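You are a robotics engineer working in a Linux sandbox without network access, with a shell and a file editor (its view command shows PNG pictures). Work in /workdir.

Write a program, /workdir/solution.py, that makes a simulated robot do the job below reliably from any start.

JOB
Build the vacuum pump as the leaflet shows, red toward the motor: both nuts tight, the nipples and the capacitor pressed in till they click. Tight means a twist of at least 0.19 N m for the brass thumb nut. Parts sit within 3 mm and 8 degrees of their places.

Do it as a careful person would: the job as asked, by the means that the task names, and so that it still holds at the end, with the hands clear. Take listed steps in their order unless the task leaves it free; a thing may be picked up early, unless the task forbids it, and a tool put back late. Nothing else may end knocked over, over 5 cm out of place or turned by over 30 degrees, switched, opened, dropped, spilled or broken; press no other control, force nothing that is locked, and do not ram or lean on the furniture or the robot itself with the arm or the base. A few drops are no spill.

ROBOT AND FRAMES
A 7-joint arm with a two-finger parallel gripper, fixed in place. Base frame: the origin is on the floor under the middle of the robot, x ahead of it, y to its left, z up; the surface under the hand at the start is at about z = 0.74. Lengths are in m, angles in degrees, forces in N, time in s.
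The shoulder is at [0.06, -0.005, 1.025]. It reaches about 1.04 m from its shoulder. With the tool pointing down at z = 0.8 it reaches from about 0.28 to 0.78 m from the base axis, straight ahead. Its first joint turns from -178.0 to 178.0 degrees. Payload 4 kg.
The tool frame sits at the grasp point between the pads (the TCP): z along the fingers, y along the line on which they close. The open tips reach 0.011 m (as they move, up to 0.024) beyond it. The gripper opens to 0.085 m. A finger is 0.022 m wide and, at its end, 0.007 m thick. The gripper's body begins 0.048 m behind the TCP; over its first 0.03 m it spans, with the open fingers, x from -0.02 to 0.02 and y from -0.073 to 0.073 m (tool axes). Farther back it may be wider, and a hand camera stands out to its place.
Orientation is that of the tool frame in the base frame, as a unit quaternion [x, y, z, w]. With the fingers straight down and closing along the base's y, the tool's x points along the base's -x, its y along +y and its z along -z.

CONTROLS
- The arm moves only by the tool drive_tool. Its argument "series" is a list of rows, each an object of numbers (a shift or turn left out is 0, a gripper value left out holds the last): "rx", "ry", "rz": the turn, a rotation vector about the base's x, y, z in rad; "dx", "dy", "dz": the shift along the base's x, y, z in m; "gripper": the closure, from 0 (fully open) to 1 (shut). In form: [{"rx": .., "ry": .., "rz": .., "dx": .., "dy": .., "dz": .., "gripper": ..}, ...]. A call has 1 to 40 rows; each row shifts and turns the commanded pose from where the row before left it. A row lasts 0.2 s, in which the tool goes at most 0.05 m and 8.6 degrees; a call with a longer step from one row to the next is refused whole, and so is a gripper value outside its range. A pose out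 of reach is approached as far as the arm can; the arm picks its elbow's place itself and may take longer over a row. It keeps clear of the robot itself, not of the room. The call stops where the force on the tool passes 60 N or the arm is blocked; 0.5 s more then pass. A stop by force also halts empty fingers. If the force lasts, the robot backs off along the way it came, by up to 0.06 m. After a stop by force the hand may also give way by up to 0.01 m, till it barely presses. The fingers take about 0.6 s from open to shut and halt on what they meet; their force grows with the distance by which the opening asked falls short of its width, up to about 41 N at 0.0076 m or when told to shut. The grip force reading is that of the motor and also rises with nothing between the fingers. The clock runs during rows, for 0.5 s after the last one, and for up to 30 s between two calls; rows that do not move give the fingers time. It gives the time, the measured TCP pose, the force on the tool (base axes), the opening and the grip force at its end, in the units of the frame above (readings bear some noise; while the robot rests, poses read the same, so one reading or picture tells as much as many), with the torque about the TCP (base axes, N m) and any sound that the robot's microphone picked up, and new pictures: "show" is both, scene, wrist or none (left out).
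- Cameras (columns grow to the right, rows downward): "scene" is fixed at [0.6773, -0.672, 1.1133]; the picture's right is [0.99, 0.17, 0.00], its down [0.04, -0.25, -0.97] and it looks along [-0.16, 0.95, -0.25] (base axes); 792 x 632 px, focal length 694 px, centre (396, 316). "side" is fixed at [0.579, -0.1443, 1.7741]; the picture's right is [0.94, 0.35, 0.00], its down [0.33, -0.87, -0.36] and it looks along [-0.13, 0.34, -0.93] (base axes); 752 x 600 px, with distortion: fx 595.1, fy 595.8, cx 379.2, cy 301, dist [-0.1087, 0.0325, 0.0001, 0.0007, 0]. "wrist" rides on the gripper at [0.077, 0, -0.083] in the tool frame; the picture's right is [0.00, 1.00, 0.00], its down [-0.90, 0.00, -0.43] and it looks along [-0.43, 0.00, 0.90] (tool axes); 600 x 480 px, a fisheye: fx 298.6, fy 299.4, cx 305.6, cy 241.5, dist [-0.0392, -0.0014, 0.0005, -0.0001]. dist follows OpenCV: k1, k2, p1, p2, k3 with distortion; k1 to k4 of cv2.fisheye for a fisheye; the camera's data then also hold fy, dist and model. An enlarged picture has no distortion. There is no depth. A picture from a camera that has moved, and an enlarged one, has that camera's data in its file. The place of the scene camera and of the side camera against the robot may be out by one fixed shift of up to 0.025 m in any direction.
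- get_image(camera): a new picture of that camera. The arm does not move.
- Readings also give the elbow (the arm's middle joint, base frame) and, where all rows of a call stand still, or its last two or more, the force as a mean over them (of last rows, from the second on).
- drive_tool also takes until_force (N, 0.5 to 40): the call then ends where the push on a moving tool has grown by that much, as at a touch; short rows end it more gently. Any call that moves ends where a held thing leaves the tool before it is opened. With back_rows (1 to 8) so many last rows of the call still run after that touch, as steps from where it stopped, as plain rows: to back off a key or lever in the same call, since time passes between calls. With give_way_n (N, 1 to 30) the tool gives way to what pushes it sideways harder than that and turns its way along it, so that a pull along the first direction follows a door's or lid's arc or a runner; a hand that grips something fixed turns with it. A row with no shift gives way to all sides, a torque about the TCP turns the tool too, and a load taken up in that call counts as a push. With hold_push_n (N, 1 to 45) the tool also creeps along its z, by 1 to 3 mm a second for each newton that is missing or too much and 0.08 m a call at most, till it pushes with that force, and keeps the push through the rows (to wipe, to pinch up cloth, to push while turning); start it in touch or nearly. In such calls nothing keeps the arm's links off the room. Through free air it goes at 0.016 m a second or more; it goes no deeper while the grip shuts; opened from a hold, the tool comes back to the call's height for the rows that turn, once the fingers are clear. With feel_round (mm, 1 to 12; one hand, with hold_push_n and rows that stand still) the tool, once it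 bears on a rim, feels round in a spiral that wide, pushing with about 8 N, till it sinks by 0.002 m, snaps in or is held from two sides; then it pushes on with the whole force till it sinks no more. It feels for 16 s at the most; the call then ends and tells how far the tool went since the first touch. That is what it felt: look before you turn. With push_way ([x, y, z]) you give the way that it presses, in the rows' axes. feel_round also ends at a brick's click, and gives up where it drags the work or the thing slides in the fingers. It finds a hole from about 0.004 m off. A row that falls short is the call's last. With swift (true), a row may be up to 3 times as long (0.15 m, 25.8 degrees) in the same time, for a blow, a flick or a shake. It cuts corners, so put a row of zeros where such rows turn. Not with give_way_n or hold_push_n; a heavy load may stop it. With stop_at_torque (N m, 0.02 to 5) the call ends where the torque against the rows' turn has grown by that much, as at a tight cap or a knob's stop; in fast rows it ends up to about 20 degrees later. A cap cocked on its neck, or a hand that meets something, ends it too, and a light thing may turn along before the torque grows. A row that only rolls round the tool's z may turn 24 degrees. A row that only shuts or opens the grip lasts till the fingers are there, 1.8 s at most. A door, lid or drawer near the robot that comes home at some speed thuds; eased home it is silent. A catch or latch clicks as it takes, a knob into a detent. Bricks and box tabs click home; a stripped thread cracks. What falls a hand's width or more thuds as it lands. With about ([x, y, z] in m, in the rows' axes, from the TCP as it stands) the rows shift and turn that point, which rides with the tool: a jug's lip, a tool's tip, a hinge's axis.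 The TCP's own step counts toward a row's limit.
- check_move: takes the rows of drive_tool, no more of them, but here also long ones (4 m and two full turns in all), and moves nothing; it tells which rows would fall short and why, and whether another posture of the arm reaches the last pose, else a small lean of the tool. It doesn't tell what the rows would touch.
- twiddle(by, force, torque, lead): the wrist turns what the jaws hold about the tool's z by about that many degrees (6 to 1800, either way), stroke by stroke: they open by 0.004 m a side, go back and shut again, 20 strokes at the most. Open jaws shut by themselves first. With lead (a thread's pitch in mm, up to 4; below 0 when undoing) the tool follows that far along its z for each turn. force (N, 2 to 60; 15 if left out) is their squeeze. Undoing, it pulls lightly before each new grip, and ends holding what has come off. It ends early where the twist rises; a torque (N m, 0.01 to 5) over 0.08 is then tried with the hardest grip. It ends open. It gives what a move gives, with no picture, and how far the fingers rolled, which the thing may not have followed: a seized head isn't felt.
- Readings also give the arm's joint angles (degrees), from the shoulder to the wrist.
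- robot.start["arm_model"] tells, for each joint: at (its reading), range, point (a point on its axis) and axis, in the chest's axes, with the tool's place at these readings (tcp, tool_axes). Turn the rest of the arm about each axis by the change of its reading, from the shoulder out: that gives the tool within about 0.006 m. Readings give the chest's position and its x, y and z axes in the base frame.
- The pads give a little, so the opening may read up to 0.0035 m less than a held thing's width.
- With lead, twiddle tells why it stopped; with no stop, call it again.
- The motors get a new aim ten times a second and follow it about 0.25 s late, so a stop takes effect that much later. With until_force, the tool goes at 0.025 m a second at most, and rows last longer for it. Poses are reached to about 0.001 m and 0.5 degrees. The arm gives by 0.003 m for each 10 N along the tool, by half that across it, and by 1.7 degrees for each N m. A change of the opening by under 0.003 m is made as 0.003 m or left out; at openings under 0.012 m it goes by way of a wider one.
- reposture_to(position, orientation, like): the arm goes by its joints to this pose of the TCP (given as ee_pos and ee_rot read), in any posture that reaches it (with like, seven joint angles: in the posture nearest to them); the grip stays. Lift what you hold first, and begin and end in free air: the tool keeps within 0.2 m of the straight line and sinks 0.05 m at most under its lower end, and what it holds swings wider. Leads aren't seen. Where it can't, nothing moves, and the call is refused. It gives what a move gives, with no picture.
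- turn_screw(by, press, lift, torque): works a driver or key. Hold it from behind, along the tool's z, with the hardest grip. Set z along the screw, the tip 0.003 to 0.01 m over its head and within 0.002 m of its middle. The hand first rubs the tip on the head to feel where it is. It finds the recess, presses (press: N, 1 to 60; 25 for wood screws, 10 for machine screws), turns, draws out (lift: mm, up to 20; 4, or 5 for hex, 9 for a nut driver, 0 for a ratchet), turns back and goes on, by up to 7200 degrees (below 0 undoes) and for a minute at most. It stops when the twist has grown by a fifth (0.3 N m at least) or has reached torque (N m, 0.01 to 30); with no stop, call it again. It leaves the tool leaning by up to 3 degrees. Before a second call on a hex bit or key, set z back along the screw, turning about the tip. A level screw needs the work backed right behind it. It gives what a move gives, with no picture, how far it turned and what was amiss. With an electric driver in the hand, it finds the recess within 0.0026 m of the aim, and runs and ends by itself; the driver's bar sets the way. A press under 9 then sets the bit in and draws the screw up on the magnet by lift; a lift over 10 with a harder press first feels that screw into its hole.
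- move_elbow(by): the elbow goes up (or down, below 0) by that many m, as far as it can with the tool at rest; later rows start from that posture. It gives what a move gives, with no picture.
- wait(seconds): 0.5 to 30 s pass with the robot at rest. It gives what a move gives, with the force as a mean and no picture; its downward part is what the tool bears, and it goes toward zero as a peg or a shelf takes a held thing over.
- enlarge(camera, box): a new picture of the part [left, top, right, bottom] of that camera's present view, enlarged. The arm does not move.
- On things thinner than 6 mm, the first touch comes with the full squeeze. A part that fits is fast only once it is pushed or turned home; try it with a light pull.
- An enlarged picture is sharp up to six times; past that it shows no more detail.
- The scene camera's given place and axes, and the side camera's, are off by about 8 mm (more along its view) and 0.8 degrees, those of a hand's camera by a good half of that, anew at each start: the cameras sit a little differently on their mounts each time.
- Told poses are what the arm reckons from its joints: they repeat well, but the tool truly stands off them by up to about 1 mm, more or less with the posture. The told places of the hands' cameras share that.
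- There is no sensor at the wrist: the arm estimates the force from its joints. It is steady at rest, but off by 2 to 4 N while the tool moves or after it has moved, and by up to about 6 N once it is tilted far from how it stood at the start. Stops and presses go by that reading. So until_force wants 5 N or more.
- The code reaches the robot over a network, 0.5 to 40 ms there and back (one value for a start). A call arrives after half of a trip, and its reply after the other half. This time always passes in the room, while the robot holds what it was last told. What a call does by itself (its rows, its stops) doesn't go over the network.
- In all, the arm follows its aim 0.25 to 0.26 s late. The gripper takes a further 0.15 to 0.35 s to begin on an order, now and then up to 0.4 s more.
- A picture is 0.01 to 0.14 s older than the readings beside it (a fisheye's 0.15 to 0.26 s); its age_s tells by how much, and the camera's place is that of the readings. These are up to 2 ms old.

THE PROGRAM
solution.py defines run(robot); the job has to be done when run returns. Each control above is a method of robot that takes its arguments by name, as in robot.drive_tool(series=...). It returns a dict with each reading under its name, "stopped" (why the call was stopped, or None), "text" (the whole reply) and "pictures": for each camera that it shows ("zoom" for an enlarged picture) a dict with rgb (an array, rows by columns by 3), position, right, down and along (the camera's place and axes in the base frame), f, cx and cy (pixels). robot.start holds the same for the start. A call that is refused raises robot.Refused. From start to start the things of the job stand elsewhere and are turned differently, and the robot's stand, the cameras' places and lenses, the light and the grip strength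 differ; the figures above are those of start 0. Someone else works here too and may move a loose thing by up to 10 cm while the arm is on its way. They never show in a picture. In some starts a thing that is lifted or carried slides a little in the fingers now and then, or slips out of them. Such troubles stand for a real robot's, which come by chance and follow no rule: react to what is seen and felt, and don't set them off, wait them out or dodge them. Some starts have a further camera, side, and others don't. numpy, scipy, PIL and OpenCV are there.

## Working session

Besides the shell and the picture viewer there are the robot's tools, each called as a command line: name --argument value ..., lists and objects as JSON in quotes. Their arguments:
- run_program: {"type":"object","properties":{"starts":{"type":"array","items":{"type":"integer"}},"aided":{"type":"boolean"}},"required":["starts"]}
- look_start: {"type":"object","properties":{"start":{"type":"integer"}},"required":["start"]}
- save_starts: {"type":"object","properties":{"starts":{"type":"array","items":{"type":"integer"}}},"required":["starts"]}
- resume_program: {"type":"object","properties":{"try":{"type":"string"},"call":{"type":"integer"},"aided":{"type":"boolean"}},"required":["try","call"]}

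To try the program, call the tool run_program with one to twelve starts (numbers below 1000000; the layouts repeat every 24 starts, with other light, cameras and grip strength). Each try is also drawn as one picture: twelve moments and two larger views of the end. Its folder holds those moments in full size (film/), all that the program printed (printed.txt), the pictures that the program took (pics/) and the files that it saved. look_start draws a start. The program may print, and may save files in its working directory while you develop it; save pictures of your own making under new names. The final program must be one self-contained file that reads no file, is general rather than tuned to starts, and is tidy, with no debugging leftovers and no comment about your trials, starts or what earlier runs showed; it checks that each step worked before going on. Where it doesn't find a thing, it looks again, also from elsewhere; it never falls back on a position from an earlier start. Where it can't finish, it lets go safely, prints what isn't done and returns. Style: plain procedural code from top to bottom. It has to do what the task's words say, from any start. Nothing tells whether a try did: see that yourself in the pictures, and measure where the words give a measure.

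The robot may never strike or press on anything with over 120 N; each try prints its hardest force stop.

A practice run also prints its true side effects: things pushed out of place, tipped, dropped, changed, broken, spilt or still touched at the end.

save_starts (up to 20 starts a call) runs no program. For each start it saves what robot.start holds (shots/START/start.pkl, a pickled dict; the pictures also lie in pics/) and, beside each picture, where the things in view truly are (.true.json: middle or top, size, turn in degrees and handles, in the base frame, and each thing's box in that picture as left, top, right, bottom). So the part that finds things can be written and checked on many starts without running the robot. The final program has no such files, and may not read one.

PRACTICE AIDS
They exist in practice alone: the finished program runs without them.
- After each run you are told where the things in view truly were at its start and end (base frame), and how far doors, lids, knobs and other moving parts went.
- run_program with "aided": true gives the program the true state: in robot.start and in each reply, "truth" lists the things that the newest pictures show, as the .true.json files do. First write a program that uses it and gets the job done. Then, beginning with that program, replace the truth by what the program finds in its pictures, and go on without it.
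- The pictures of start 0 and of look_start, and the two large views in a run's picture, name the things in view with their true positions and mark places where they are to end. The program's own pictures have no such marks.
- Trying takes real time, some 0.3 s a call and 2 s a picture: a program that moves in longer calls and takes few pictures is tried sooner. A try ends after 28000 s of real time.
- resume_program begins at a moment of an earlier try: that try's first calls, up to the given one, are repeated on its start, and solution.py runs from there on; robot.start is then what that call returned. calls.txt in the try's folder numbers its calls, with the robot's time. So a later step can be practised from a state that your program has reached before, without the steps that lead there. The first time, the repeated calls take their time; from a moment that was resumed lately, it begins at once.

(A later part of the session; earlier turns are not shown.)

```bash
cd /workdir && cat src/a_head.py src/b_models.py src/d_arm.py
```

```text
"""Builds the vacuum pump of the leaflet.

Lengths are in mm and poses are 4 x 4 matrices in the base frame. Every part has a small solid
model whose edges are fitted to enlarged pictures of the hand camera: on the bench, in the
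fingers, and again on the pump, to see that it sits.
"""
from functools import lru_cache
from itertools import product

import cv2
import numpy as np
from scipy.optimize import least_squares
from scipy.spatial.transform import Rotation

UP = np.array([0.0, 0.0, 1.0])
TABLE = 740.0


class Setback(Exception):
    """A step did not work out; it may be tried again."""


# ---------------------------------------------------------------- poses

def unit(v):
    v = np.asarray(v, float)
    return v / np.maximum(np.linalg.norm(v, axis=-1, keepdims=True), 1e-9)


def pose_of(position=(0, 0, 0), axes=np.eye(3)):
    pose = np.eye(4)
    pose[:3, :3], pose[:3, 3] = axes, position
    return pose


def shift(x=0.0, y=0.0, z=0.0):
    return pose_of((x, y, z))


def turn(axis, degrees):
    return pose_of(axes=Rotation.from_euler(axis, degrees, degrees=True).as_matrix())


def twist(six):
    """The pose made of a shift and a rotation vector."""
    return pose_of(six[:3], Rotation.from_rotvec(six[3:]).as_matrix())


def inverse(pose):
    return pose_of(-pose[:3, 3] @ pose[:3, :3], pose[:3, :3].T)


def apply(pose, points):
    return np.asarray(points, float) @ pose[:3, :3].T + pose[:3, 3]


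def rotation_between(start, end):
    return Rotation.from_matrix(end[:3, :3] @ start[:3, :3].T).as_rotvec()


def tipping(start, end):
    """The least turn that takes one direction into another."""
    return twist(np.r_[0, 0, 0, unit(np.cross(start, end)) * np.radians(angle(start, end))])


def angle(a, b):
    return np.degrees(np.arccos(np.clip(unit(a) @ unit(b), -1, 1)))


def heading(v):
    return np.degrees(np.arctan2(v[1], v[0]))


def wrap(degrees):
    return (degrees + 180) % 360 - 180


def hand_down(yaw, pitch=0.0, roll=0.0):
    """The tool pointing down with its camera toward yaw; a positive pitch raises the camera."""
    return turn("z", yaw) @ turn("x", 180 + roll) @ turn("y", pitch)


# ---------------------------------------------------------------- the parts and the hand

def solid(profile, at=(0, 0), core=(0, 0), cut=False, frame=None):
    """A profile of (radius, height) swept round a point, or round a rectangle of half sizes core.

    A third number 0 marks a corner of the profile that pictures do not show as a line.
    """
    rows = np.array([(tuple(row) + (1,))[:3] for row in profile], float)
    rows[:, 1] += 1e-4 * np.arange(len(rows))
    return {"profile": rows, "at": np.array(at, float), "core": np.array(core, float), "cut": cut, "frame": frame}


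def hole(profile, at=(0, 0)):
    return solid(profile, at, cut=True)


def pair(make, profile, distance):
    return [make(profile, (x, 0)) for x in (-distance, distance)]


def plate(thickness, bore=3.5):
    return [solid([(12, 0), (12, thickness)], core=(37.9, 14.9))] + pair(hole, [(bore, 0, 0), (bore, thickness)], STUD)


def make_model(shapes, height, radius, step, play=0.25):
    """radius bounds the model, step spaces its edge points, and its true edges may be off by play."""
    return {"shapes": shapes, "height": height, "radius": radius, "step": step, "play": play,
            "middle": np.array([0, 0, height / 2]), "round": not shapes[0]["core"].any()}


# The pump's frame lies on the board under the bore, with x pointing away from the motor.
STUD, PORT, STUD_TOP, SOCKET = 39.0, 12.5, 118.0, (-83.1, 51.0)
BASE_PLATE = solid([(0.5, 6, 0), (0.5, 10)], (-35, 15), (88, 58))
MODELS = {
    "body": make_model([
        BASE_PLATE,
        solid([(12, 10, 0), (12, 55.9)], core=(37.9, 14.9)),
        hole([(17.75, 38), (17.75, 55.9)]),
        solid([(3.85, 38, 0), (3.85, 45.3), (2.6, 47)]),
        *pair(solid, [(2.7, 56, 0), (2.7, 103, 0), (3, 103, 0), (3, 116.5, 0), (2, STUD_TOP)], STUD),
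        solid([(15, 10), (15, 24.2)], SOCKET),
        hole([(13.15, 11, 0), (13.15, 24.2)], SOCKET),
        solid([(22, 50, 0), (22, 65.8), (22, 90), (22, 103.6), (22, 115, 0), (18, 120, 0)],
              frame=shift(z=33) @ turn("y", -90))], STUD_TOP, 110, 3),
    "piston": make_model([solid([(15.55, 0), (17, 1.6), (17, 6), (7, 6, 0), (7, 18)]),
                          hole([(5.5, 0), (4.5, 1.45), (4.5, 10, 0)])], 18, 19, 1.2),
    "diaphragm": make_model(plate(3) + [solid([(12, 3, 0), (12, 4.5), (7, 4.5, 0), (7, 13, 0), (6, 14)])], 14, 55, 2),
    "chamber plate": make_model(plate(11.8) + [hole([(18, 0), (18, 11.8)])], 12, 55, 2),
    "valve plate": make_model(plate(9.7) + pair(hole, [(3, 0, 0), (3, 3.8), (8.2, 3.8, 0), (8.2, 9.7)], PORT), 10, 55, 2),
    "valve": make_model([solid([(6.4, 0, 0), (7.45, 1.2), (7.45, 13.7), (6.3, 15, 0), (2.9, 15.3)])], 15, 11, 0.7),
    "gasket": make_model(plate(2) + pair(hole, [(8.75, 0, 0), (8.75, 2)], PORT), 2, 55, 2),
    "head": make_model(plate(12, 4) + pair(solid, [(9.5, 12), (9.5, 21)], PORT)
                       + pair(hole, [(6.25, 10, 0), (6.25, 19.4), (7.5, 21)], PORT), 21, 55, 2),
    "collar": make_model([solid([(8.5, 0), (8.5, 9)]), hole([(4.1, 0), (3.4, 1, 0), (3.4, 8, 0), (4.1, 9)])], 9, 10, 0.7),
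    "nut": make_model([solid([(8, 0), (8, 4, 0), (12.3, 4), (12.3, 14)]), hole([(3.2, 0), (3.2, 14)])], 14, 14, 0.9, 0.4),
    "nipple": make_model([solid([(4.85, 0), (5.9, 1.3, 0), (5.9, 9, 0), (7.8, 9), (7.8, 20), (3.25, 20, 0), (3.25, 24, 0),
                                 (4.35, 24), (3.25, 28, 0), (4.35, 28), (3.1, 33)])], 33, 18, 0.8, 0.35),
    "capacitor": make_model([solid([(11.3, 0), (12.5, 1.3), (12.5, 36), (12.5, 38.9), (12.5, 43.9, 0), (11.4, 45),
                                    (9.4, 45)])], 45, 26, 1.2),
}

# The pump is screwed to a board with a label and two pairs of rails. The board lies on the table.
BOARD = solid([(0.5, -10, 0), (0.5, 0)], (-35, -20), (398, 163))
TABLE_TOP = solid([(0.5, -40, 0), (0.5, -10)], (-35, 60), (475, 285))
LABEL = solid([(0.5, -1, 0), (0.5, 0)], (-390, -172), (37, 9))
RAILS = [solid([(0.5, 0, 0), (0.5, 8)], (x, 66), (3.5, 21.5)) for x in (-378, -322, -248, -192)]
BENCH = make_model([BOARD, TABLE_TOP, LABEL] + RAILS, 0, 2000, 4)
LEAFLET = make_model([solid([(0.5, -3, 0), (0.5, 0)], (0, 149.6), (209.6, 149.6), frame=turn("x", 60))], 0, 400, 6, 2)

# For each part: its model, its colour, and the tilts at which it can rest, the usual one first.
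PARTS = {
    "piston": ("piston", "white", (0, 131, 180, 90)),
    "diaphragm": ("diaphragm", "red", (0,)),
    "chamber plate": ("chamber plate", "white", (0,)),
    "valve plate": ("valve plate", "white", (0,)),
    "red valve": ("valve", "red", (0, 90, 180)),
    "blue valve": ("valve", "blue", (0, 90, 180)),
    "gasket": ("gasket", "green", (0,)),
    "head": ("head", "black", (0,)),
    "collar": ("collar", "grey", (0, 90)),
    "nut": ("nut", "yellow", (0, 90, 180)),
    "red nipple": ("nipple", "red", (90, 0)),
    "blue nipple": ("nipple", "blue", (90, 0)),
    "capacitor": ("capacitor", "yellow", (90, 0, 180)),
}

# Grips on an upright part: the width, the heights to which the fingertips may reach, and the directions of closing.
ANY_WAY, ACROSS, LENGTHWISE = range(0, 360, 15), (90, 270), (0, 180)
GRIPS = {
    "piston": [(14, (13, 14.5), ANY_WAY)],
    "diaphragm": [(14, (6, 8), ANY_WAY)],
    "chamber plate": [(54, (2.5, 4.5, 6.5), ACROSS)],
    "valve plate": [(54, (2, 3.5, 5), ACROSS)],
    "valve": [(15, (7.5, 10), ANY_WAY)],
    "gasket": [(54, (-2, -0.5, 0.6), ACROSS)],
    "head": [(54, (2.5, 4.5, 6.5), ACROSS), (44, (13.5,), LENGTHWISE)],
    "collar": [(17, (1.5, 4), ANY_WAY)],
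    "nut": [(24.5, (6, 8.5, 10.8), ANY_WAY)],
    "nipple": [(15.4, (11, 14), ANY_WAY)],
    "capacitor": [(25, (25,), ANY_WAY)],
}
# Grips on a round part that is not upright: the width, and where along its axis.
SIDE_GRIPS = {"piston": (34, 4), "valve": (15, 10), "collar": (17, 7), "nut": (24.5, 10), "nipple": (15.4, 17.5),
              "capacitor": (25, 26)}

# The leaflet's steps: each part with its place in the pump's frame.
STEPS = [("piston", (0, 0, 38)), ("diaphragm", (0, 0, 56)), ("chamber plate", (0, 0, 59)), ("valve plate", (0, 0, 71)),
         ("red valve", (-PORT, 0, 74.5)), ("blue valve", (PORT, 0, 74.5)), ("gasket", (0, 0, 81)), ("head", (0, 0, 83)),
         ("collar", (-STUD, 0, 96)), ("collar", (STUD, 0, 96)), ("nut", (-STUD, 0, 105)), ("nut", (STUD, 0, 105)),
         ("red nipple", (-PORT, 0, 96.5)), ("blue nipple", (PORT, 0, 96.5)), ("capacitor", (*SOCKET, 12))]

UPPER_ARM, FOREARM, WRIST = 420.8, 314.3, 309.5


def tip_reach(gap):
    """How far the fingertips stand beyond the TCP at this opening."""
    return np.sqrt(57.15 ** 2 - (gap / 2 - 6) ** 2) - 32.75


def box(xs, ys, zs):
    """A box along the tool's axes: the pose that takes tool points into it, and its half sizes."""
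    bounds = np.array([xs, ys, zs], float)
    return pose_of(-bounds.mean(axis=1)), np.abs(bounds[:, 1] - bounds[:, 0]) / 2


def link(start, end, half_width, half_thickness):
    """A box between two points (y, z) of the tool's middle plane."""
    way, middle = np.subtract(end, start), np.add(end, start) / 2
    return (inverse(shift(0, *middle) @ turn("x", heading(way))),
            np.array([half_width, np.linalg.norm(way) / 2 + half_thickness, half_thickness]))


def finger_boxes(gap):
    tip, boxes = tip_reach(gap), []
    for side in (-1, 1):
        y = gap / 2
        boxes += [box((-11, 11), (side * y, side * (y + 7)), (tip - 38, tip)),
                  box((-9, 9), (side * (y + 6), side * (y + 14.5)), (tip - 44, tip - 6.5)),
                  link((side * (y + 7), tip - 45), (side * (y + 25), tip - 52), 14, 7),
                  link((side * (y + 7), tip - 45), (side * 12.7, -77), 19.5, 6),
                  link((side * (y + 25), tip - 52), (side * (62 + 0.07 * gap), -80), 14, 8)]
    return boxes


HAND_BOXES = [box((-20, 20), (-38, 38), (-85, -64)), box((-37, 37), (-37, 37), (-340, -85)),
              box((-60, -37), (-15, 15), (-115, -75)), box((37, 101), (-15, 15), (-115, -78)),
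              box((37, 85), (-48, 48), (-160, -130))]


def box_points(boxes, spacing):
    points = []
    for frame, half in boxes:
        grid = np.stack(np.meshgrid(*[np.linspace(-1, 1, int(2 * h / spacing) + 2) for h in half]), -1).reshape(-1, 3)
        points.append(apply(inverse(frame), grid[np.abs(grid).max(axis=1) == 1] * half))
    return np.vstack(points)


@lru_cache(maxsize=64)
def hand_points(gap):
    """Points on the hand's surface in the tool frame, densest at the fingertips."""
    fingers = finger_boxes(gap)
    tips = box_points(fingers, 3.5)
    return np.vstack([tips[tips[:, 2] > tip_reach(gap) - 12], box_points(fingers, 10), box_points(HAND_BOXES, 18)])


def model_points(model):
    """Points along all corners of a part."""
    if "points" not in model:
        model["points"] = np.vstack([ring(shape, r, z, 3)[0] for shape in model["shapes"] if not shape["cut"]
                                     for r, z, _ in shape["profile"]])
    return model["points"]


# ---------------------------------------------------------------- the arm

def forward(job, joints):
    """The tool's pose at these joint angles, and how it changes with each of them."""
    model, chain = job["arm"], job["chest"]
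    points, axes = [], []
    for point, axis, change in zip(model["point"], model["axis"], np.radians(joints - model["at"])):
        points.append(apply(chain, point))
        axes.append(chain[:3, :3] @ axis)
        spin = cv2.Rodrigues(axis * change)[0]
        chain = chain @ pose_of(point - spin @ point, spin)
    tool = chain @ model["tool"]
    return tool, np.r_[np.cross(axes, tool[:3, 3] - points).T, 300 * np.array(axes).T]


def posture(job, tool, least_bend=18):
    """Joint angles, with the elbow up and the wrist bent down, that reach this pose with room to spare; or None."""
    way = tool[:3, 3] - WRIST * tool[:3, 2] - job["shoulder"]
    span = np.linalg.norm(way)
    if span > 729 or np.linalg.norm((way + job["shoulder"] - job["chest"][:3, 3])[:2]) < 280:
        return None
    bend = np.degrees(np.arccos((span ** 2 - UPPER_ARM ** 2 - FOREARM ** 2) / (2 * UPPER_ARM * FOREARM)))
    lift = angle(way, UP) - np.degrees(np.arcsin(FOREARM * np.sin(np.radians(bend)) / span))
    hand = inverse(turn("z", heading(way)) @ turn("y", lift + bend)) @ tool
    if angle(hand[:3, 2], UP) < least_bend or hand[0, 2] < -0.1:
        return None
    first, second, third = Rotation.from_matrix(hand[:3, :3]).as_euler("ZYZ", degrees=True)
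    joints = np.array([heading(way), lift, 0, bend, -first, second, wrap(180 - third)])
    free = [0, 1, 3, 4, 5, 6]
    for _ in range(6):
        now, rates = forward(job, joints)
        error = np.r_[tool[:3, 3] - now[:3, 3], 300 * rotation_between(now, tool)]
        if np.linalg.norm(error) < 0.5:
            low, high = job["arm"]["range"].T
            return joints if ((joints > low + 5) & (joints < high - 5)).all() else None
        joints[free] += np.degrees(np.linalg.lstsq(rates[:, free], error, rcond=None)[0])
    return None


def call(job, control, **arguments):
    """Calls one of the robot's controls and keeps its readings."""
    try:
        reply = getattr(job["robot"], control)(**arguments)
    except job["robot"].Refused as refusal:
        raise Setback(f"the robot refused a move: {refusal}") from refusal
    keep_readings(job, reply)
    return reply


def keep_readings(job, reply):
    job["tool"] = pose_of(1000 * np.array(reply["ee_pos"]), Rotation.from_quat(reply["ee_rot"]).as_matrix())
    job["gap"] = 1000 * reply["finger_gap"]
    job["force"] = np.array(reply["ft_force"])
    job["joints"] = np.array(reply["joint angles"])
    heard = str(reply.get("heard"))
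    job["clicked"] = "pop" not in heard and (job["clicked"] or "snap" in heard or "click" in heard)


def rows_between(start, end, step):
    way, spin = end[:3, 3] - start[:3, 3], rotation_between(start, end)
    count = int(np.ceil(max(np.linalg.norm(way) / step, np.linalg.norm(spin) / 0.14) - 1e-6))
    return [dict(zip(("dx", "dy", "dz", "rx", "ry", "rz"), (np.r_[way / 1000, spin] / count).tolist())) for _ in range(count)]


def move(job, *path, step=40.0, **options):
    """Drives the tool in straight lines through the poses; step is the longest shift of a row. Tells if it was stopped."""
    rows = [row for start, end in zip((job["aim"],) + path, path) for row in rows_between(start, end, step)] or [{}]
    for first in range(0, len(rows), 40):
        reply = call(job, "drive_tool", series=rows[first:first + 40], **options)
        stopped = bool(reply["stopped"]) or "out of reach" in reply["text"]
        if stopped:
            break
    job["aim"], job["still"] = job["tool"] if stopped else path[-1], False
    check_held(job, reply)
    return stopped


def rise(job, height):
    """Goes straight up into free air, and reckons on from where the tool then stands."""
    move(job, raised(job["aim"], height), step=10)
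    job["aim"] = job["tool"]


def feel_to(job, goal, force=7, step=3.0):
    """Goes slowly to a pose, or until it meets something. Gives how far it stays short."""
    way = unit(goal[:3, 3] - job["aim"][:3, 3])
    stopped = move(job, goal, step=step, until_force=force)
    short = (goal[:3, 3] - job["tool"][:3, 3]) @ way
    if stopped:
        job["aim"] = pose_of(-short * way) @ goal
    return short


def open_to(job, gap):
    return call(job, "drive_tool", series=[{"gripper": float(np.clip(1 - gap / 85, 0, 1))}])


def check_held(job, reply):
    if job["held"] is not None:
        job["last held"] = job["tool"][:3, 3]
        if job["gap"] < job["held"]["least gap"] or "left the tool" in str(reply["stopped"]):
            job["held"] = None
            raise Setback("it slipped out of the fingers")


def look(job, point, half):
    """An enlarged picture of the hand camera that shows half mm all round a point."""
    if not job["still"]:
        job["still"] = True
        check_held(job, call(job, "wait", seconds=0.5))
    lens = job["lens"]
    local = apply(inverse(job["tool"] @ job["mount"] @ job["camera"]), point)
    corners = local + half * np.array([[1, 0, 0], [-1, 0, 0], [0, 1, 0], [0, -1, 0]])
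    pixels = fisheye_pixels(lens, corners)
    size = np.array(lens["rgb"].shape[1::-1])
    side = np.clip(np.ptp(pixels, axis=0).max() / 2, 50, size[1] / 2)
    middle = np.clip((pixels.min(axis=0) + pixels.max(axis=0)) / 2, side, size - side)
    reply = job["robot"].enlarge(camera="wrist", box=[int(v) for v in np.r_[middle - side, middle + side]])
    return make_view(reply["pictures"]["zoom"], job["tool"], job["gap"], job["mount"])


def fisheye_pixels(lens, local):
    theta = np.arctan2(np.linalg.norm(local[:, :2], axis=1), local[:, 2])
    bent = theta * (1 + sum(k * theta ** (2 * n + 2) for n, k in enumerate(lens["dist"][:4])))
    return unit(local[:, :2]) * bent[:, None] * [lens["f"], lens["fy"]] + [lens["cx"], lens["cy"]]


def start_job(robot):
    """All that the program knows, in one dict."""
    start, lens = robot.start, robot.start["pictures"]["wrist"]
    told = start["arm_model"]
    arm = {"point": 1000 * np.array(told["point"]), "axis": unit(told["axis"]), "at": np.array(told["at"]),
           "range": np.array(told["range"]), "tool": pose_of(1000 * np.array(told["tcp"]), np.array(told["tool_axes"]).T)}
    chest = pose_of(1000 * np.array(start["chest position"]), np.array(start["chest axes"]).T)
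    job = {"robot": robot, "arm": arm, "chest": chest, "shoulder": apply(chest, arm["point"][1]), "lens": lens,
           "mount": np.eye(4), "still": True, "clicked": False, "fixed": [], "loose": [], "built": [], "held": None,
           "surveys": 0, "false finds": [], "failed grips": []}
    keep_readings(job, start)
    job["aim"] = job["tool"]
    job["camera"] = inverse(job["tool"]) @ make_view(lens, job["tool"], job["gap"], job["mount"])["told"]
    return job
```

```bash
cd /workdir && cat src/h_grip.py
```

```text
# ---------------------------------------------------------------- taking and turning parts

STEEPEST = 58


def gripping(anchor, closing, up, pitch, width):
    """The tool pose whose pads close on an anchor, and reach just down to it, leaning by pitch."""
    frame = pose_of(anchor, np.c_[np.cross(closing, up), closing, up])
    aside = 9 * np.clip(pitch / 45, -1, 1)
    rise = (11 - abs(aside)) * abs(np.sin(np.radians(pitch)))
    return frame @ shift(z=rise) @ hand_down(0, pitch) @ shift(aside, 0, -tip_reach(width))


def holds_on(part):
    """Where the pads can bear on a part, as (a point between them, how far they reach below it, closing, up, width, cost)."""
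    kind, pose, height = PARTS[part["name"]][0], part["pose"], part["model"]["height"]
    axis, spokes = pose[:3, 2], {way: (pose @ turn("z", way))[:3, 0] for way in ANY_WAY}
    if axis[2] > 0.8 or not part["model"]["round"]:
        return [(apply(pose, (0, 0, lows[-1] + 2)), lows[-1] + 2 - low, spokes[way], axis, width, 8 * (low - lows[0]))
                for width, lows, ways in GRIPS[kind] for way, low in product(ways, lows)]
    (width, along), across = SIDE_GRIPS[kind], unit(np.cross(axis, UP))
    holds = [(apply(pose, (0, 0, along)), depth, closing, unit(UP - closing * closing[2]), width, 30 - 3 * depth)
             for closing in (spokes.values() if axis[2] < -0.9 else (across, -across)) for depth in (10, 6.8, 5, 3.5)]
    if axis[2] >= -0.9 and kind != "piston":
        up = np.cross(across, axis)
        holds += [(middle_of(part) + 5 * up, depth, closing, up, height, 105 - 3 * depth)
                  for closing in (axis, -axis) for depth in (11.8, 9, 2)]
    return holds


def grip_choices(part):
    """All ways to grip a part, as (tool pose, width, cost)."""
    choices, is_round = [], part["model"]["round"]
    pitches = (0, -4, 4, -8, 8, -15, 15, -25, 25, -35, 35, -45, 45, -55, 55)
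    for (point, depth, closing, up, width, cost), pitch in product(holds_on(part), pitches):
        centred, way = gripping(point - depth * up, closing, up, pitch, width), np.cross(closing, up)
        for aside in (0, -1, 1, -2, 2):
            tool = pose_of(aside * (4.5 if is_round else 11) * way) @ centred
            x, _, z = apply(inverse(tool), point)
            if (abs(x) < 9.5 and z < tip_reach(width) - 1.5) or aside == 0 or width == 54:
                choices.append((tool, width, cost + 20 * abs(aside)))
    return choices


def seen_from_hand(part, tool):
    """A part's pose in the tool frame. A collar is the same both ways up, and counts as upright as can be."""
    in_hand = inverse(tool) @ part["pose"]
    return turned(part["model"], in_hand, turn("x", 180)) if part["name"] == "collar" and in_hand[2, 2] > 0 else in_hand


def next_rest(model, in_hand, leeway=0):
    """The tilt at which a part that is held like this is best put down; None if it can go straight in."""
    lean = angle(in_hand[:3, 2], -UP)
    aside = abs(apply(in_hand, model["middle"])[0])
    if lean < 10 + leeway and aside < 3.5 + leeway / 3 if model["round"] else lean < 18 + leeway and abs(in_hand[1, 1]) > 0.9:
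        return None
    if abs(in_hand[1, 2]) > 0.7:
        return 90
    if lean < STEEPEST + (25 if model["height"] < 1.1 * model["radius"] else 0):
        return max(0, lean - STEEPEST)
    return 90 if lean < 90 + STEEPEST else 180


def things_on_bench(job, without=None):
    return [thing for thing in obstacles(job, without) if thing[0] is not BENCH]


@lru_cache(maxsize=64)
def coming_in(width, gap):
    """The points that the hand passes while it comes in and closes."""
    return np.vstack([hand_points(width)] + [hand_points(gap) - back * UP for back in (0, 8, 18, 32)])


def room_to_grip(job, part, tool, width, gap):
    """How far the hand stays from other things while it comes in and closes; below 0 if it cannot."""
    for points in (coming_in(width, gap)[::23], coming_in(width, gap)):
        room = clearance(things_on_bench(job, part), tool, points) - 1
        if room < 0 or clearance([job["fixed"][1]], tool, points) < 0.5:
            return -1
    return -1 if any(posture(job, pose) is None for pose in (tool, tool @ shift(z=-40), raised(tool, 40))) else room


def plan_grip(job, part):
    """The best grip as (tool pose, width, opening on the way in), or None."""
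    choices = []
    for tool, width, cost in grip_choices(part):
        in_hand = seen_from_hand(part, tool)
        rest, lean = next_rest(part["model"], in_hand), angle(in_hand[:3, 2], -UP)
        slant = angle(tool[:3, 2], -UP)
        cost += 3 * lean if rest is None else 150 + 2 * rest + max(slant, abs(lean - rest))
        cost += abs(wrap(heading(tool[:3, 0]) - heading(tool[:3, 3] - job["shoulder"]))) / 15
        cost += 0 if part["model"]["round"] else 60 * abs(in_hand[1, 0])
        cost += 70 * sum(np.linalg.norm(tool[:3, 3] - other[:3, 3]) < 8 and abs(tool[:3, 1] @ other[:3, 1]) > 0.9
                         and angle(tool[:3, 2], other[:3, 2]) < 5 for other in job["failed grips"])
        choices += [(cost, tool, width, width + 12), (cost + 25, tool, width, width + 6)]
    best, least = None, np.inf
    for cost, tool, width, gap in sorted(choices, key=lambda choice: choice[0]):
        if cost > least:
            break
        room = room_to_grip(job, part, tool, width, gap)
        cost += 6 * max(0, 4 - room) ** 2
        if room > 0 and cost < least:
            best, least = (tool, width, gap), cost
    return best


def take(job, part, tool, width, gap):
    """Grips a part and lifts it. A last look from just above it corrects the aim."""
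    model, in_hand = part["model"], seen_from_hand(part, tool)
    part["pose"] = tool @ in_hand
    open_to(job, gap)
    travel(job, tool @ shift(z=-40))
    view = look(job, middle_of(part), model["radius"] + 8)
    others = [thing for thing in things_near(job, model, part["pose"]) if thing[1] is not part["pose"]]
    guess = best_of(slide(view, model, part["pose"], 5, 0.3, others=others) + [(0, part["pose"])], 1)[0][1]
    pose = fit([view], model, guess, (2, 2, 0.05, 0.05, 0.05, 1), (1, 0.6, 0.4), others)
    score = make_part(part["name"], pose, edge_support([view], model, pose, others), [view])["score"]
    log("   hover", score, apply(pose, model["middle"]) - middle_of(part))  # dev
    note("hover", part["name"], [view], pose)  # dev
    if share_in_sight(view, model, part["pose"], others) < 0.3:
        pose = part["pose"]
    elif score < 0.5 * part["score"]:
        job["failed grips"].append(tool)
        raise Setback("it is no longer where it was")
    part["pose"], tool = pose, pose @ inverse(in_hand)
    move(job, tool @ shift(z=-30))
    short = feel_to(job, tool, 9, 5)
    if short > 2:
        short = feel_to(job, tool, 9)
    thin = part["name"] == "gasket"
    if thin and short < 3.5 and in_hand[2, 3] > tip_reach(width) - 1.5:
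        # Only the very tips can reach its edge, so they feel for the surface under it.
        open_to(job, width + 4)
        feel_to(job, job["aim"] @ shift(z=4.5), 8, 1.5)
    log("   at grip", six(inverse(tool) @ job["tool"]), job["force"])  # dev
    part["in_hand"] = inverse(job["tool"]) @ pose
    part["in_hand"][1, 3] = in_hand[1, 3]
    asked = width - (2.5 if thin else 9)
    if short < 3.5:
        open_to(job, asked)
    log("   gap", job["gap"], width)  # dev
    if not (width + asked) / 2 < job["gap"] < width + 2.5:
        job["failed grips"].append(tool)
        open_to(job, gap)
        move(job, tool @ shift(z=-40))
        raise Setback("the fingers did not get round it")
    forget(job, part)
    job["held"], part["width"], part["least gap"] = part, width, (job["gap"] + asked) / 2
    move(job, raised(tool, 35), step=12)


def look_at_held(job, others=()):
    """Measures how the held part sits in the fingers, in which it may have slid. Gives the picture."""
    part = job["held"]
    model, pose = part["model"], job["tool"] @ part["in_hand"]
    view = look(job, apply(pose, model["middle"]), model["radius"] + 12)
    axes = job["tool"][:3, :3]
    steady = fit([view], model, pose, (0.5, 0.5, 0.02, 0.1, 0.1, 2), (1.2, 0.8, 0.5, 0.3), others, axes)
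    found = [(edge_support([view], model, steady, others) + 0.06, steady)]
    starts = product((0, -3, 3), (0, 3, 7), (0, -10, 10)) if found[0][0] < 0.7 else [(0, 0, 0)]
    frame = pose_of(apply(pose, model["middle"]), axes)
    for x, z, pitch in starts:
        slid = frame @ shift(x, 0, z) @ turn("y", pitch) @ inverse(frame) @ pose
        slid = fit([view], model, slid, (3, 0.5, 3, 2, 8, 3), (2.5, 1.5, 1, 0.6, 0.4, 0.3), others, axes)
        found.append((edge_support([view], model, slid, others), slid))
    for s, p in found[:2] + best_of(found[2:], 1): log("   held", s, six(inverse(frame) @ p @ inverse(pose) @ frame))  # dev
    part["score"], pose = best_of(found, 1)[0]
    if part["score"] > 0.4:
        part["in_hand"] = inverse(job["tool"]) @ pose
    note("held", part["name"], [view], pose)  # dev
    return view


def free_spots(job, part):
    """Places on the board with room for a part and the fingers, the handiest first."""
    things = things_on_bench(job)
    radius, spots = part["model"]["radius"], []
    for x, y in product(range(-380, 320, 20), range(-130, 100, 20)):
        spot = apply(job["pump"], (x, y, 0))
        rails = min(core_distance(rail, np.array([x, y])) for rail in RAILS)
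        edge = (BOARD["core"] - np.abs((x, y) - BOARD["at"])).min()
        room = min(clearance(things, pose_of(spot), np.array([[0, 0, 5]])), rails, edge)
        reach = np.linalg.norm((spot - job["shoulder"])[:2])
        way = np.linalg.norm(spot - job["tool"][:3, 3]) + np.hypot(x, y)
        if room > min(radius + 12, 49):
            spots.append((min(room, radius + 40) - max(0, abs(reach - 520) - 80) - way / 8, spot))
    return [spot for _, spot in best_of(spots, 25)]


def plan_put_down(job, part, tilt, spots):
    """The tool pose that puts the held part down at this tilt on one of the spots, with room for the next grip; or None."""
    model, in_hand = part["model"], part["in_hand"]
    axis = (hand_down(0) @ in_hand)[:3, 2]
    hand = tipping(axis, (turn("z", heading(axis)) @ turn("y", tilt))[:3, 2]) @ hand_down(0)
    middle = apply(hand @ in_hand, model["middle"])
    lowest = min(apply(hand, carried_points(job))[:, 2].min(), apply(hand, hand_points(part["width"]))[:, 2].min() - 0.8)
    hand = shift(-middle[0], -middle[1], -lowest) @ hand
    lying = dict(part, pose=hand @ in_hand)
    righting = [(inverse(hand) @ tool, width) for tool, width, cost in (grip_choices(lying) if tilt >= 90 else ())
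                if cost < 16 and (next_rest(model, seen_from_hand(lying, tool)) or 0) < tilt - 45]
    first = None
    for spot in spots:
        tools = [pose_of(spot) @ turn("z", yaw) @ hand for yaw in range(0, 360, 30)]
        for tool in sorted(tools, key=lambda tool: abs(wrap(heading(tool[:3, 0]) - heading(job["tool"][:3, 0])))):
            if (clearance(things_on_bench(job), tool @ in_hand, model_points(model)) > 12
                    and room_to_grip(job, part, tool, part["width"], part["width"] + 12) > 6):
                if not righting or sum(room_to_grip(job, part, tool @ grip, width, width + 12) > 6 for grip, width in righting) > 2:
                    return tool
                first = tool if first is None else first
    return first


def let_go(job, wider=8):
    part, job["held"] = job["held"], None
    part["pose"] = job["tool"] @ part["in_hand"]
    open_to(job, part["width"] + wider)


def put_down(job):
    """Puts the held part on a free spot of the board, as near to upright as this grip allows."""
    part = job["held"]
    spots = free_spots(job, part)
    for measured in (False, True):
        tool = plan_put_down(job, part, next_rest(part["model"], part["in_hand"]) or 0, spots)
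        if tool is None:
            raise Setback("there is no room to put it down")
        travel(job, raised(tool, 25))
        if not measured:
            look_at_held(job)
    feel_to(job, raised(tool, -0.3), 8)
    log("   put down", six(inverse(job["pump"]) @ job["tool"] @ part["in_hand"]), job["force"])  # dev
    let_go(job, 12)
    job["loose"].append(part)
    move(job, job["aim"] @ shift(z=-40), step=15)


def drag_clear(job, part):
    """Drags a part into the open, with the shut fingertips on its top."""
    model, top = part["model"], middle_of(part)
    highest = apply(part["pose"], model_points(model))[:, 2].max()
    top[2] = highest if model["round"] else top[2] + model["height"] / 2
    away, drags = unit(top - apply(job["pump"], (*BASE_PLATE["at"], 0))), []
    for way, yaw in product(range(0, 360, 30), (0, -30, 30, -60, 60, 90)):
        pull = apply(turn("z", way), (35, 0, 0))
        tool = pose_of(top + tip_reach(0) * UP) @ hand_down(heading(top - job["shoulder"]) + yaw)
        if all(room_to_grip(job, part, pose_of(share * pull) @ tool, 0, 0) > 0 for share in (0, 0.5, 1)):
            room = clearance(things_on_bench(job, part), pose_of(top + 10 * UP), np.outer((0.5, 1), pull))
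            drags.append((room + 0.2 * pull @ away, tool, pull))
    if not drags:
        raise Setback("the fingers cannot get at it")
    _, tool, pull = best_of(drags, 1)[0]
    log(" MAKE DRAG", part["name"], pull @ job["pump"][:3, :3])  # dev
    open_to(job, 0)
    travel(job, raised(tool, highest - top[2] + 20))
    for force in (8, 8):
        feel_to(job, raised(tool, -8), force)
    move(job, pose_of(pull) @ job["aim"], step=3, hold_push_n=7)
    job["aim"], part["pose"] = job["tool"], pose_of(pull) @ part["pose"]
    rise(job, 30)
    open_to(job, 60)


def make_room(job, part):
    """Takes away a neighbour that keeps the fingers from a part, or else drags the part clear."""
    for other in nearest(job["loose"], middle_of(part))[1:5]:
        if clearance([(other["model"], other["pose"])], part["pose"], model_points(part["model"])) < 25:
            other = confirm(job, other, 0.56)
            grip = None if other is None else plan_grip(job, other)
            if other is None or plan_grip(job, part) is not None:
                return
            if grip is not None:
                log(" MAKE ROOM", other["name"])  # dev
                take(job, other, *grip)
                put_down(job)
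                return
    drag_clear(job, part)


def fetch(job, name):
    """Ends with a part of this name in the fingers, held so that it can go in."""
    for _ in range(6):
        part = locate(job, name)
        grip = plan_grip(job, part)
        if grip is None:
            make_room(job, part)
            continue
        log(" take", name, np.round(apply(inverse(job["pump"]), middle_of(part))), "tilt", round(angle(part["pose"][:3, 2], UP)), "slant", round(angle(grip[0][:3, 2], -UP)), grip[1:])  # dev
        take(job, part, *grip)
        if next_rest(part["model"], part["in_hand"]) is None:
            return part
        put_down(job)
    raise Setback("it could not be set upright")
```

```bash
cd /workdir && cat src/i_build.py dev/log.py
```

```text
# ---------------------------------------------------------------- putting parts in

# For each model: the part that takes it, and three heights over its place: where its foot enters that part,
# below which it may be let go, and down to which the fingers lower it.
FITS = {"piston": ("body", 18, 14.5, 7), "diaphragm": ("body", 62, 3, 0), "chamber plate": ("body", 59, 3, 0),
        "valve plate": ("body", 47, 3, 0), "valve": ("valve plate", 6.5, 3, 0), "gasket": ("body", 37, 6, 3),
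        "head": ("body", 35, 3, 0), "collar": ("body", 22, 3, 0), "nut": ("body", 13, 8.5, 5.5),
        "nipple": ("head", 8, 4, 0), "capacitor": ("body", 12.5, 10, 5)}
CLICKING = ("nipple", "capacitor")


def upright_hand(job, name, place):
    """The hand's turn over a place, in the pump's frame: it closes across the row of studs, or beside the motor."""
    hands = [hand_down(yaw) for yaw in ((90, 270) if name == "capacitor" else (0, 180))]
    outward = heading(apply(job["pump"], place) - job["shoulder"])
    return min(hands, key=lambda hand: abs(wrap(heading((job["pump"] @ hand)[:3, 0]) - outward)))


def tips_over(job, name, place, height, gap):
    """The tool pose that has the fingertips this high over a place."""
    return job["pump"] @ shift(*place) @ shift(z=height + tip_reach(gap)) @ upright_hand(job, name, place)


def seat_of(job, part, place):
    """The tool's pose, as seen from a place, in which the held part sits in that place."""
    yaw = heading((upright_hand(job, part["name"], place) @ part["in_hand"])[:3, 0])
    if not part["model"]["round"]:
        yaw = 0 if part["name"] == "head" else 180 * round(yaw / 180)
    return turn("z", yaw) @ inverse(part["in_hand"])


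def sight_pump(job, views, held=()):
    """Adds a picture of the whole pump to the views and measures the pump in them.

    If the board has slid on the table, all that is known to be on it is moved along.
    """
    body, before, others = MODELS["body"], job["pump"], built(job)[1:] + list(held)
    views.append(look(job, apply(before, (-25, 8, 60)), 105))
    starts = [(0.1, before)] + [(0, pose) for _, pose in slide(views[-1], body, before, 15, 0.5, 2, others)]
    found = []
    for bonus, pose in starts:
        pose = fit(views, body, pose, (1, 1, 0.3, 0.05, 0.05, 0.1), (2, 1.2, 0.8, 0.5), others)
        found.append((edge_support(views, body, pose, others) + bonus, pose))
    pump = best_of(found, 1)[0][1]
    log("   pump", [round(s, 2) for s, _ in found], six(inverse(before) @ pump))  # dev
    note("pump", "body", views, pump, others)  # dev
    if np.linalg.norm(pump[:2, 3] - before[:2, 3]) > 1.5:
        log("   SLID")  # dev
        set_pump(job, raised(pump, before[2, 3] - pump[2, 3]))
        for part in job["loose"] + job["built"]:
            part["pose"] = job["pump"] @ inverse(before) @ part["pose"]
    return pump


def sight_place(job, part, place):
    """Measures the held part and its place in the same pictures. Gives the pose of the place."""
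    host, views = FITS[PARTS[part["name"]][0]][0], [look_at_held(job, built(job))]
    if part["score"] < 0.4 or next_rest(part["model"], part["in_hand"], 9) is not None:
        raise Setback("it has turned in the fingers")
    held = [(part["model"], job["tool"] @ part["in_hand"])]
    pump = sight_pump(job, views, held)
    if host == "body":
        return pump @ shift(*place)
    host = next(other for other in job["built"] if other["name"] == host)
    pose = fit(views, host["model"], pump @ inverse(job["pump"]) @ host["pose"], (1, 1, 0.05, 0.01, 0.01, 1),
               (1.5, 1, 0.6, 0.4), built(job, host) + held)
    log("   host", edge_support(views, host["model"], pose, built(job, host) + held), six(inverse(pump) @ pose))  # dev
    note("host", host["name"], views, pose, built(job, host) + held)  # dev
    return pose @ shift(*np.subtract(place, dict(STEPS)[host["name"]]))


def settle(job, tool):
    """Comes down onto a pose, again if the arm ends beside it. Gives the shift to add to further aims."""
    trim = np.eye(4)
    move(job, tool, step=4)
    for _ in range(3):
        miss = (tool[:3, 3] - job["tool"][:3, 3]) * (1, 1, 0)
        log("   settle", six(inverse(tool) @ job["tool"]))  # dev
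        if np.linalg.norm(miss) < 0.45:
            break
        trim = pose_of(0.8 * miss) @ trim
        move(job, raised(trim @ tool, 4), trim @ tool, step=4)
    return trim


def lower_in(job, part, place):
    """Lowers the held part into its place. Where it catches, it is lifted and aimed anew."""
    _, entry, held, rest = FITS[PARTS[part["name"]][0]]
    for aside in [(0, 0), (0, 0), (0.8, 0), (-0.8, 0), (0, 0.8), (0, -0.8)]:
        travel(job, raised(job["pump"] @ shift(*place) @ seat_of(job, part, place), entry + 10))
        goal = sight_place(job, part, place) @ shift(*aside)
        seat = goal @ seat_of(job, part, place)
        seat = settle(job, raised(seat, entry + 2)) @ seat
        for force in (7, 8):
            short = feel_to(job, raised(seat, rest - 0.5), force)
            log("   down", six(inverse(goal) @ job["tool"] @ part["in_hand"])[:3], job["force"])  # dev
            if rest - 0.5 + short < held:
                return
        move(job, raised(seat, entry + 10), step=8)
    raise Setback("it does not go in")


def press(job, pushes):
    """Pushes along the fingers with each of these forces, until a click is heard; then eases off."""
    for push in pushes:
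        if not job["clicked"]:
            call(job, "drive_tool", series=[{}] * 5, hold_push_n=min(push, 45))
            if push > 45:
                call(job, "drive_tool", series=[{"dz": -0.0001 * (push - 45)}] * 3)
            log("   press", push, job["tool"][2, 3] - job["pump"][2, 3], job["force"], job["clicked"])  # dev
    call(job, "drive_tool", series=[{}] * 3, hold_push_n=6)
    job["aim"] = job["tool"]


def put_in(job, part, place):
    """Puts the held part into its place and lets go of it."""
    job["clicked"] = False
    lower_in(job, part, place)
    if PARTS[part["name"]][0] in CLICKING:
        press(job, [24])
    let_go(job)
    rise(job, 30)


def inspect(job, name, place):
    """The part that stands in a place, with its height over that place; None if none shows there."""
    model, entry = model_of(name), FITS[PARTS[name][0]][1]
    travel(job, tips_over(job, name, place, max(model["height"], entry) + 25, job["gap"]))
    view, axes = look(job, apply(job["pump"], place + model["middle"]), model["radius"] + 18), job["tool"][:3, :3]
    goal = sight_pump(job, [view]) @ shift(*place)
    found, others = [], built(job)
    for z, aside in product(np.arange(-2, entry, 2), (0, -1, 1)):
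        if z < 15 or best_of(found, 1)[0][0] < 0.7:
            pose = pose_of(aside * axes[:, 1] + z * UP) @ goal
            pose = fit([view], model, pose, (0.15, 0.7, 2, 1, 0.5, 1), (1.5, 1, 0.6, 0.4), others, axes)
            found.append((edge_support([view], model, pose, others), pose))
    support, pose = best_of(found, 1)[0]
    part = dict(make_part(name, pose, support, [view]), height=pose[2, 3] - goal[2, 3])
    part["pose"] = job["pump"] @ shift(*place) @ inverse(goal) @ pose
    log("   inspect", support, part["score"], six(inverse(goal) @ pose))  # dev
    note("seated", name, [view], pose, others)  # dev
    return part if part["score"] > (0.25 if job["clicked"] else 0.53) else None


def press_on(job, part, place):
    """Pushes a part down with the fingertips. A nipple is pushed by its shoulder and kept straight by its barb."""
    name, model = part["name"], part["model"]
    nipple = model is MODELS["nipple"]
    level, gap = (20, 8) if nipple else (model["height"], 0 if name == "piston" else 7) if model["round"] else (0, 40)
    open_to(job, 24 if nipple else gap)
    settle(job, tips_over(job, name, place, part["height"] + model["height"] + 5, gap))
    if nipple:
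        feel_to(job, raised(job["aim"], -15), 8)
        open_to(job, 0)
    feel_to(job, raised(job["aim"], tips_over(job, name, place, level - 6, gap)[2, 3] - job["tool"][2, 3]), 10)
    log("   pressed", job["tool"][2, 3] - tips_over(job, name, place, level, gap)[2, 3], job["force"], job["gap"])  # dev
    if PARTS[name][0] in CLICKING or name == "piston":
        press(job, [20] if name == "piston" else [34, 45, 53])
    if nipple:
        open_to(job, 24)
    rise(job, 30)
    open_to(job, 40)


def tighten(job, part, place):
    """Runs a nut down its stud until the wrist feels a twist that is well over the one asked for."""
    open_to(job, 36)
    tool = tips_over(job, "nut", place, part["height"] + 6, 24.5)
    tight, rolled = False, 0
    if feel_to(job, settle(job, raised(tool, 14)) @ tool, 9, 5) < 3.5:
        for _ in range(6):
            free = 360 * (part["height"] + 1.5) - rolled
            reply = call(job, "twiddle", by=float(np.clip(free, 300, 1800)), lead=1.0, torque=0.4 if free > -300 else 0.33)
            tight, rolled = "torque" in str(reply["stopped"]), rolled + reply["fingers rolled"]
            log("   twiddle", rolled, reply["stopped"], job["tool"][2, 3] - tool[2, 3], job["force"])  # dev
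            if reply["stopped"]:
                break
            if SKIP_NUTS: tight = True; break  # dev
        job["aim"] = job["tool"]
    rise(job, 30)
    if not tight:
        raise Setback("it does not get tight")


def make_fast(job, part, place):
    """Brings a part that stands in its place all the way home, and checks it."""
    name = part["name"]
    unclicked = PARTS[name][0] in CLICKING and not job["clicked"]
    if name == "nut":
        if SKIP_NUTS: job["built"].append(part); return  # dev
        tighten(job, part, place)
        part = inspect(job, name, place)
    elif unclicked or name == "piston" or part["height"] > 2.5:
        press_on(job, part, place)
        part = inspect(job, name, place)
    if part is None:
        raise Setback("it has left its place")
    if not job["clicked"] and (unclicked or part["height"] > 3):
        job["loose"] += [] if name == "nut" else [part]
        raise Setback("it does not go home")
    part["pose"] = shift(*part["pose"][:2, 3], job["pump"][2, 3] + place[2]) @ turn("z", heading(part["pose"][:3, 0]))
    job["built"].append(part)


def recover(job, name, place):
    """After a setback: empties the hand and looks for what it has lost. Gives the part if it stands in its place."""
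    if job["held"] is not None:
        put_down(job)
    goal = apply(job["pump"], place)
    if name in missing(job):
        move(job, raised(job["aim"], 30), until_force=15)
        open_to(job, 60)
        if np.linalg.norm((job["last held"] - goal)[:2]) > 40:
            look_round(job, job["last held"], name)
    part = inspect(job, name, place) if name in missing(job) else None
    if part is None and name in missing(job):
        look_round(job, goal, name)
    return part


def build_step(job, name, place):
    """One step of the leaflet, tried again after each setback."""
    job["clicked"], job["last held"] = False, apply(job["pump"], place)
    for attempt in range(12):
        try:
            part = recover(job, name, place) if attempt else None
            if part is None:
                put_in(job, fetch(job, name), place)
                part = inspect(job, name, place)
            if part is None:
                raise Setback("it does not show in its place")
            make_fast(job, part, place)
            return
        except Setback as setback:
            log(" SETBACK", name, setback)  # dev
            dump(job, "setback%d_%d" % (len(job["built"]), attempt))  # dev
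            print(f"{name}: {setback}")
    raise Setback(f"the {name} could not be fitted")


def stand_clear(job):
    """Sets down what the hand still holds and takes the hand up, away from the pump."""
    for _ in range(3):
        try:
            if job["held"] is not None:
                put_down(job)
            travel(job, ready_pose(job))
            return
        except Setback as setback:
            print(f"Clearing the hand: {setback}")


def run(robot):
    job = start_job(robot)
    try:
        find_bench(job)
        log(six(job["pump"]), six(job["mount"]), six(inverse(job["pump"]) @ job["fixed"][2][1]))  # dev
        for name, place in STEPS:
            dump(job, "job%d" % len(job["built"])); log("STEP", len(job["built"]), name)  # dev
            build_step(job, name, place)
    except Setback as setback:
        print(f"Stopped: {setback}.")
    stand_clear(job)
    left = [name for name, _ in STEPS[len(job["built"]):]]
    print("Not done: " + ", ".join(left) if left else "The pump is built.")


# ======== dev logging
import pickle,time,os,sys,traceback
np.set_printoptions(suppress=True,linewidth=250,legacy='1.25')
_mv=make_view; _N=[0]; _T0=time.time(); _C0=time.process_time(); _CL=[0]; _J=[0]; SKIP_NUTS=False; DEBUG=False; LIMIT=1400
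def six(T): return np.round(np.r_[T[:3,3],np.degrees(Rotation.from_matrix(T[:3,:3]).as_rotvec())],2)
_print=print
def log(*a):
    with open('log.txt','a') as f: _print('[%.0f c%.0f v%d]'%(_CL[0],time.process_time()-_C0,_N[0]),*[np.round(x,2) if isinstance(x,(float,np.floating,np.ndarray)) else x for x in a],file=f)
def print(*a): log('PRINT',*a)
def make_view(picture,tool,gap,mount):
    v=_mv(picture,tool,gap,mount)
    _N[0]+=1; v['id']=_N[0]
    os.makedirs('v',exist_ok=True)
    p={k:x for k,x in picture.items() if k!='rgb'}; p['png']=cv2.imencode('.png',np.asarray(picture['rgb']),[cv2.IMWRITE_PNG_COMPRESSION,1])[1]
    p['joints']=_J[0]
    pickle.dump((p,tool,gap,mount),open('v/%03d.pkl'%_N[0],'wb'))
    return v
_kr=keep_readings
def keep_readings(job,reply):
    if SKIP_NUTS and reply['clock']>LIMIT: raise RuntimeError('too long')
    _kr(job,reply); _CL[0]=reply['clock']; _J[0]=job['joints']
    if (reply.get('stopped') and 'as much as was asked' not in reply['stopped']) or reply.get('heard'): log('  STOP',reply.get('stopped'),'|',reply.get('heard'),job['force'])
    with open('replies.txt','a') as f: _print(reply.get('text'),'\n',file=f)
def dump(job,name):
    for p in job['loose']+job['built']+[job['held'] or {}]: p.pop('views',0)
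    pickle.dump({k:v for k,v in job.items() if k not in('robot','lens')},open(name+'.pkl','wb'))
_NOTES=[]
def note(tag,name,views,pose,others=()):
    key=lambda m:[k for k in MODELS if MODELS[k] is m][0]
    _NOTES.append((tag,name,[v['id'] for v in views],pose.copy(),[(key(m),p) for m,p in others])); pickle.dump(_NOTES,open('notes.pkl','wb'))
_run=run
def run(robot):
    try: _run(robot)
    except Exception: log('CRASH',traceback.format_exc())
    log('END real %.0f'%(time.time()-_T0))

STRESS=0; _call=call; _DROPPED=set(); _RNG=[None]
def call(job,control,**a):
    h=job['held']
    if STRESS and control=='drive_tool' and h is not None and len(a)==1 and len(a['series'])>6 and len(job['built']) not in _DROPPED:
        _RNG[0]=_RNG[0] or np.random.default_rng(int(abs(job['mount'][0,3])*1e6)+int(STRESS*1000))
        if _RNG[0].random()<STRESS:
            _DROPPED.add(len(job['built'])); rows=a['series']; k=int(_RNG[0].integers(0,len(rows)-1))
            _call(job,control,series=rows[:k]+[dict(rows[k],gripper=1-(h['width']+6)/85)]+rows[k+1:k+3])
            r=dict(_call(job,control,series=[{'gripper':min(1,1-(h['width']-9)/85)}])); r['stopped']='dropped'
            log(' STOP DROP',h['name'],k,len(rows),np.round(apply(inverse(job['pump']),job['tool'][:3,3]))); return r
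    return _call(job,control,**a)
```

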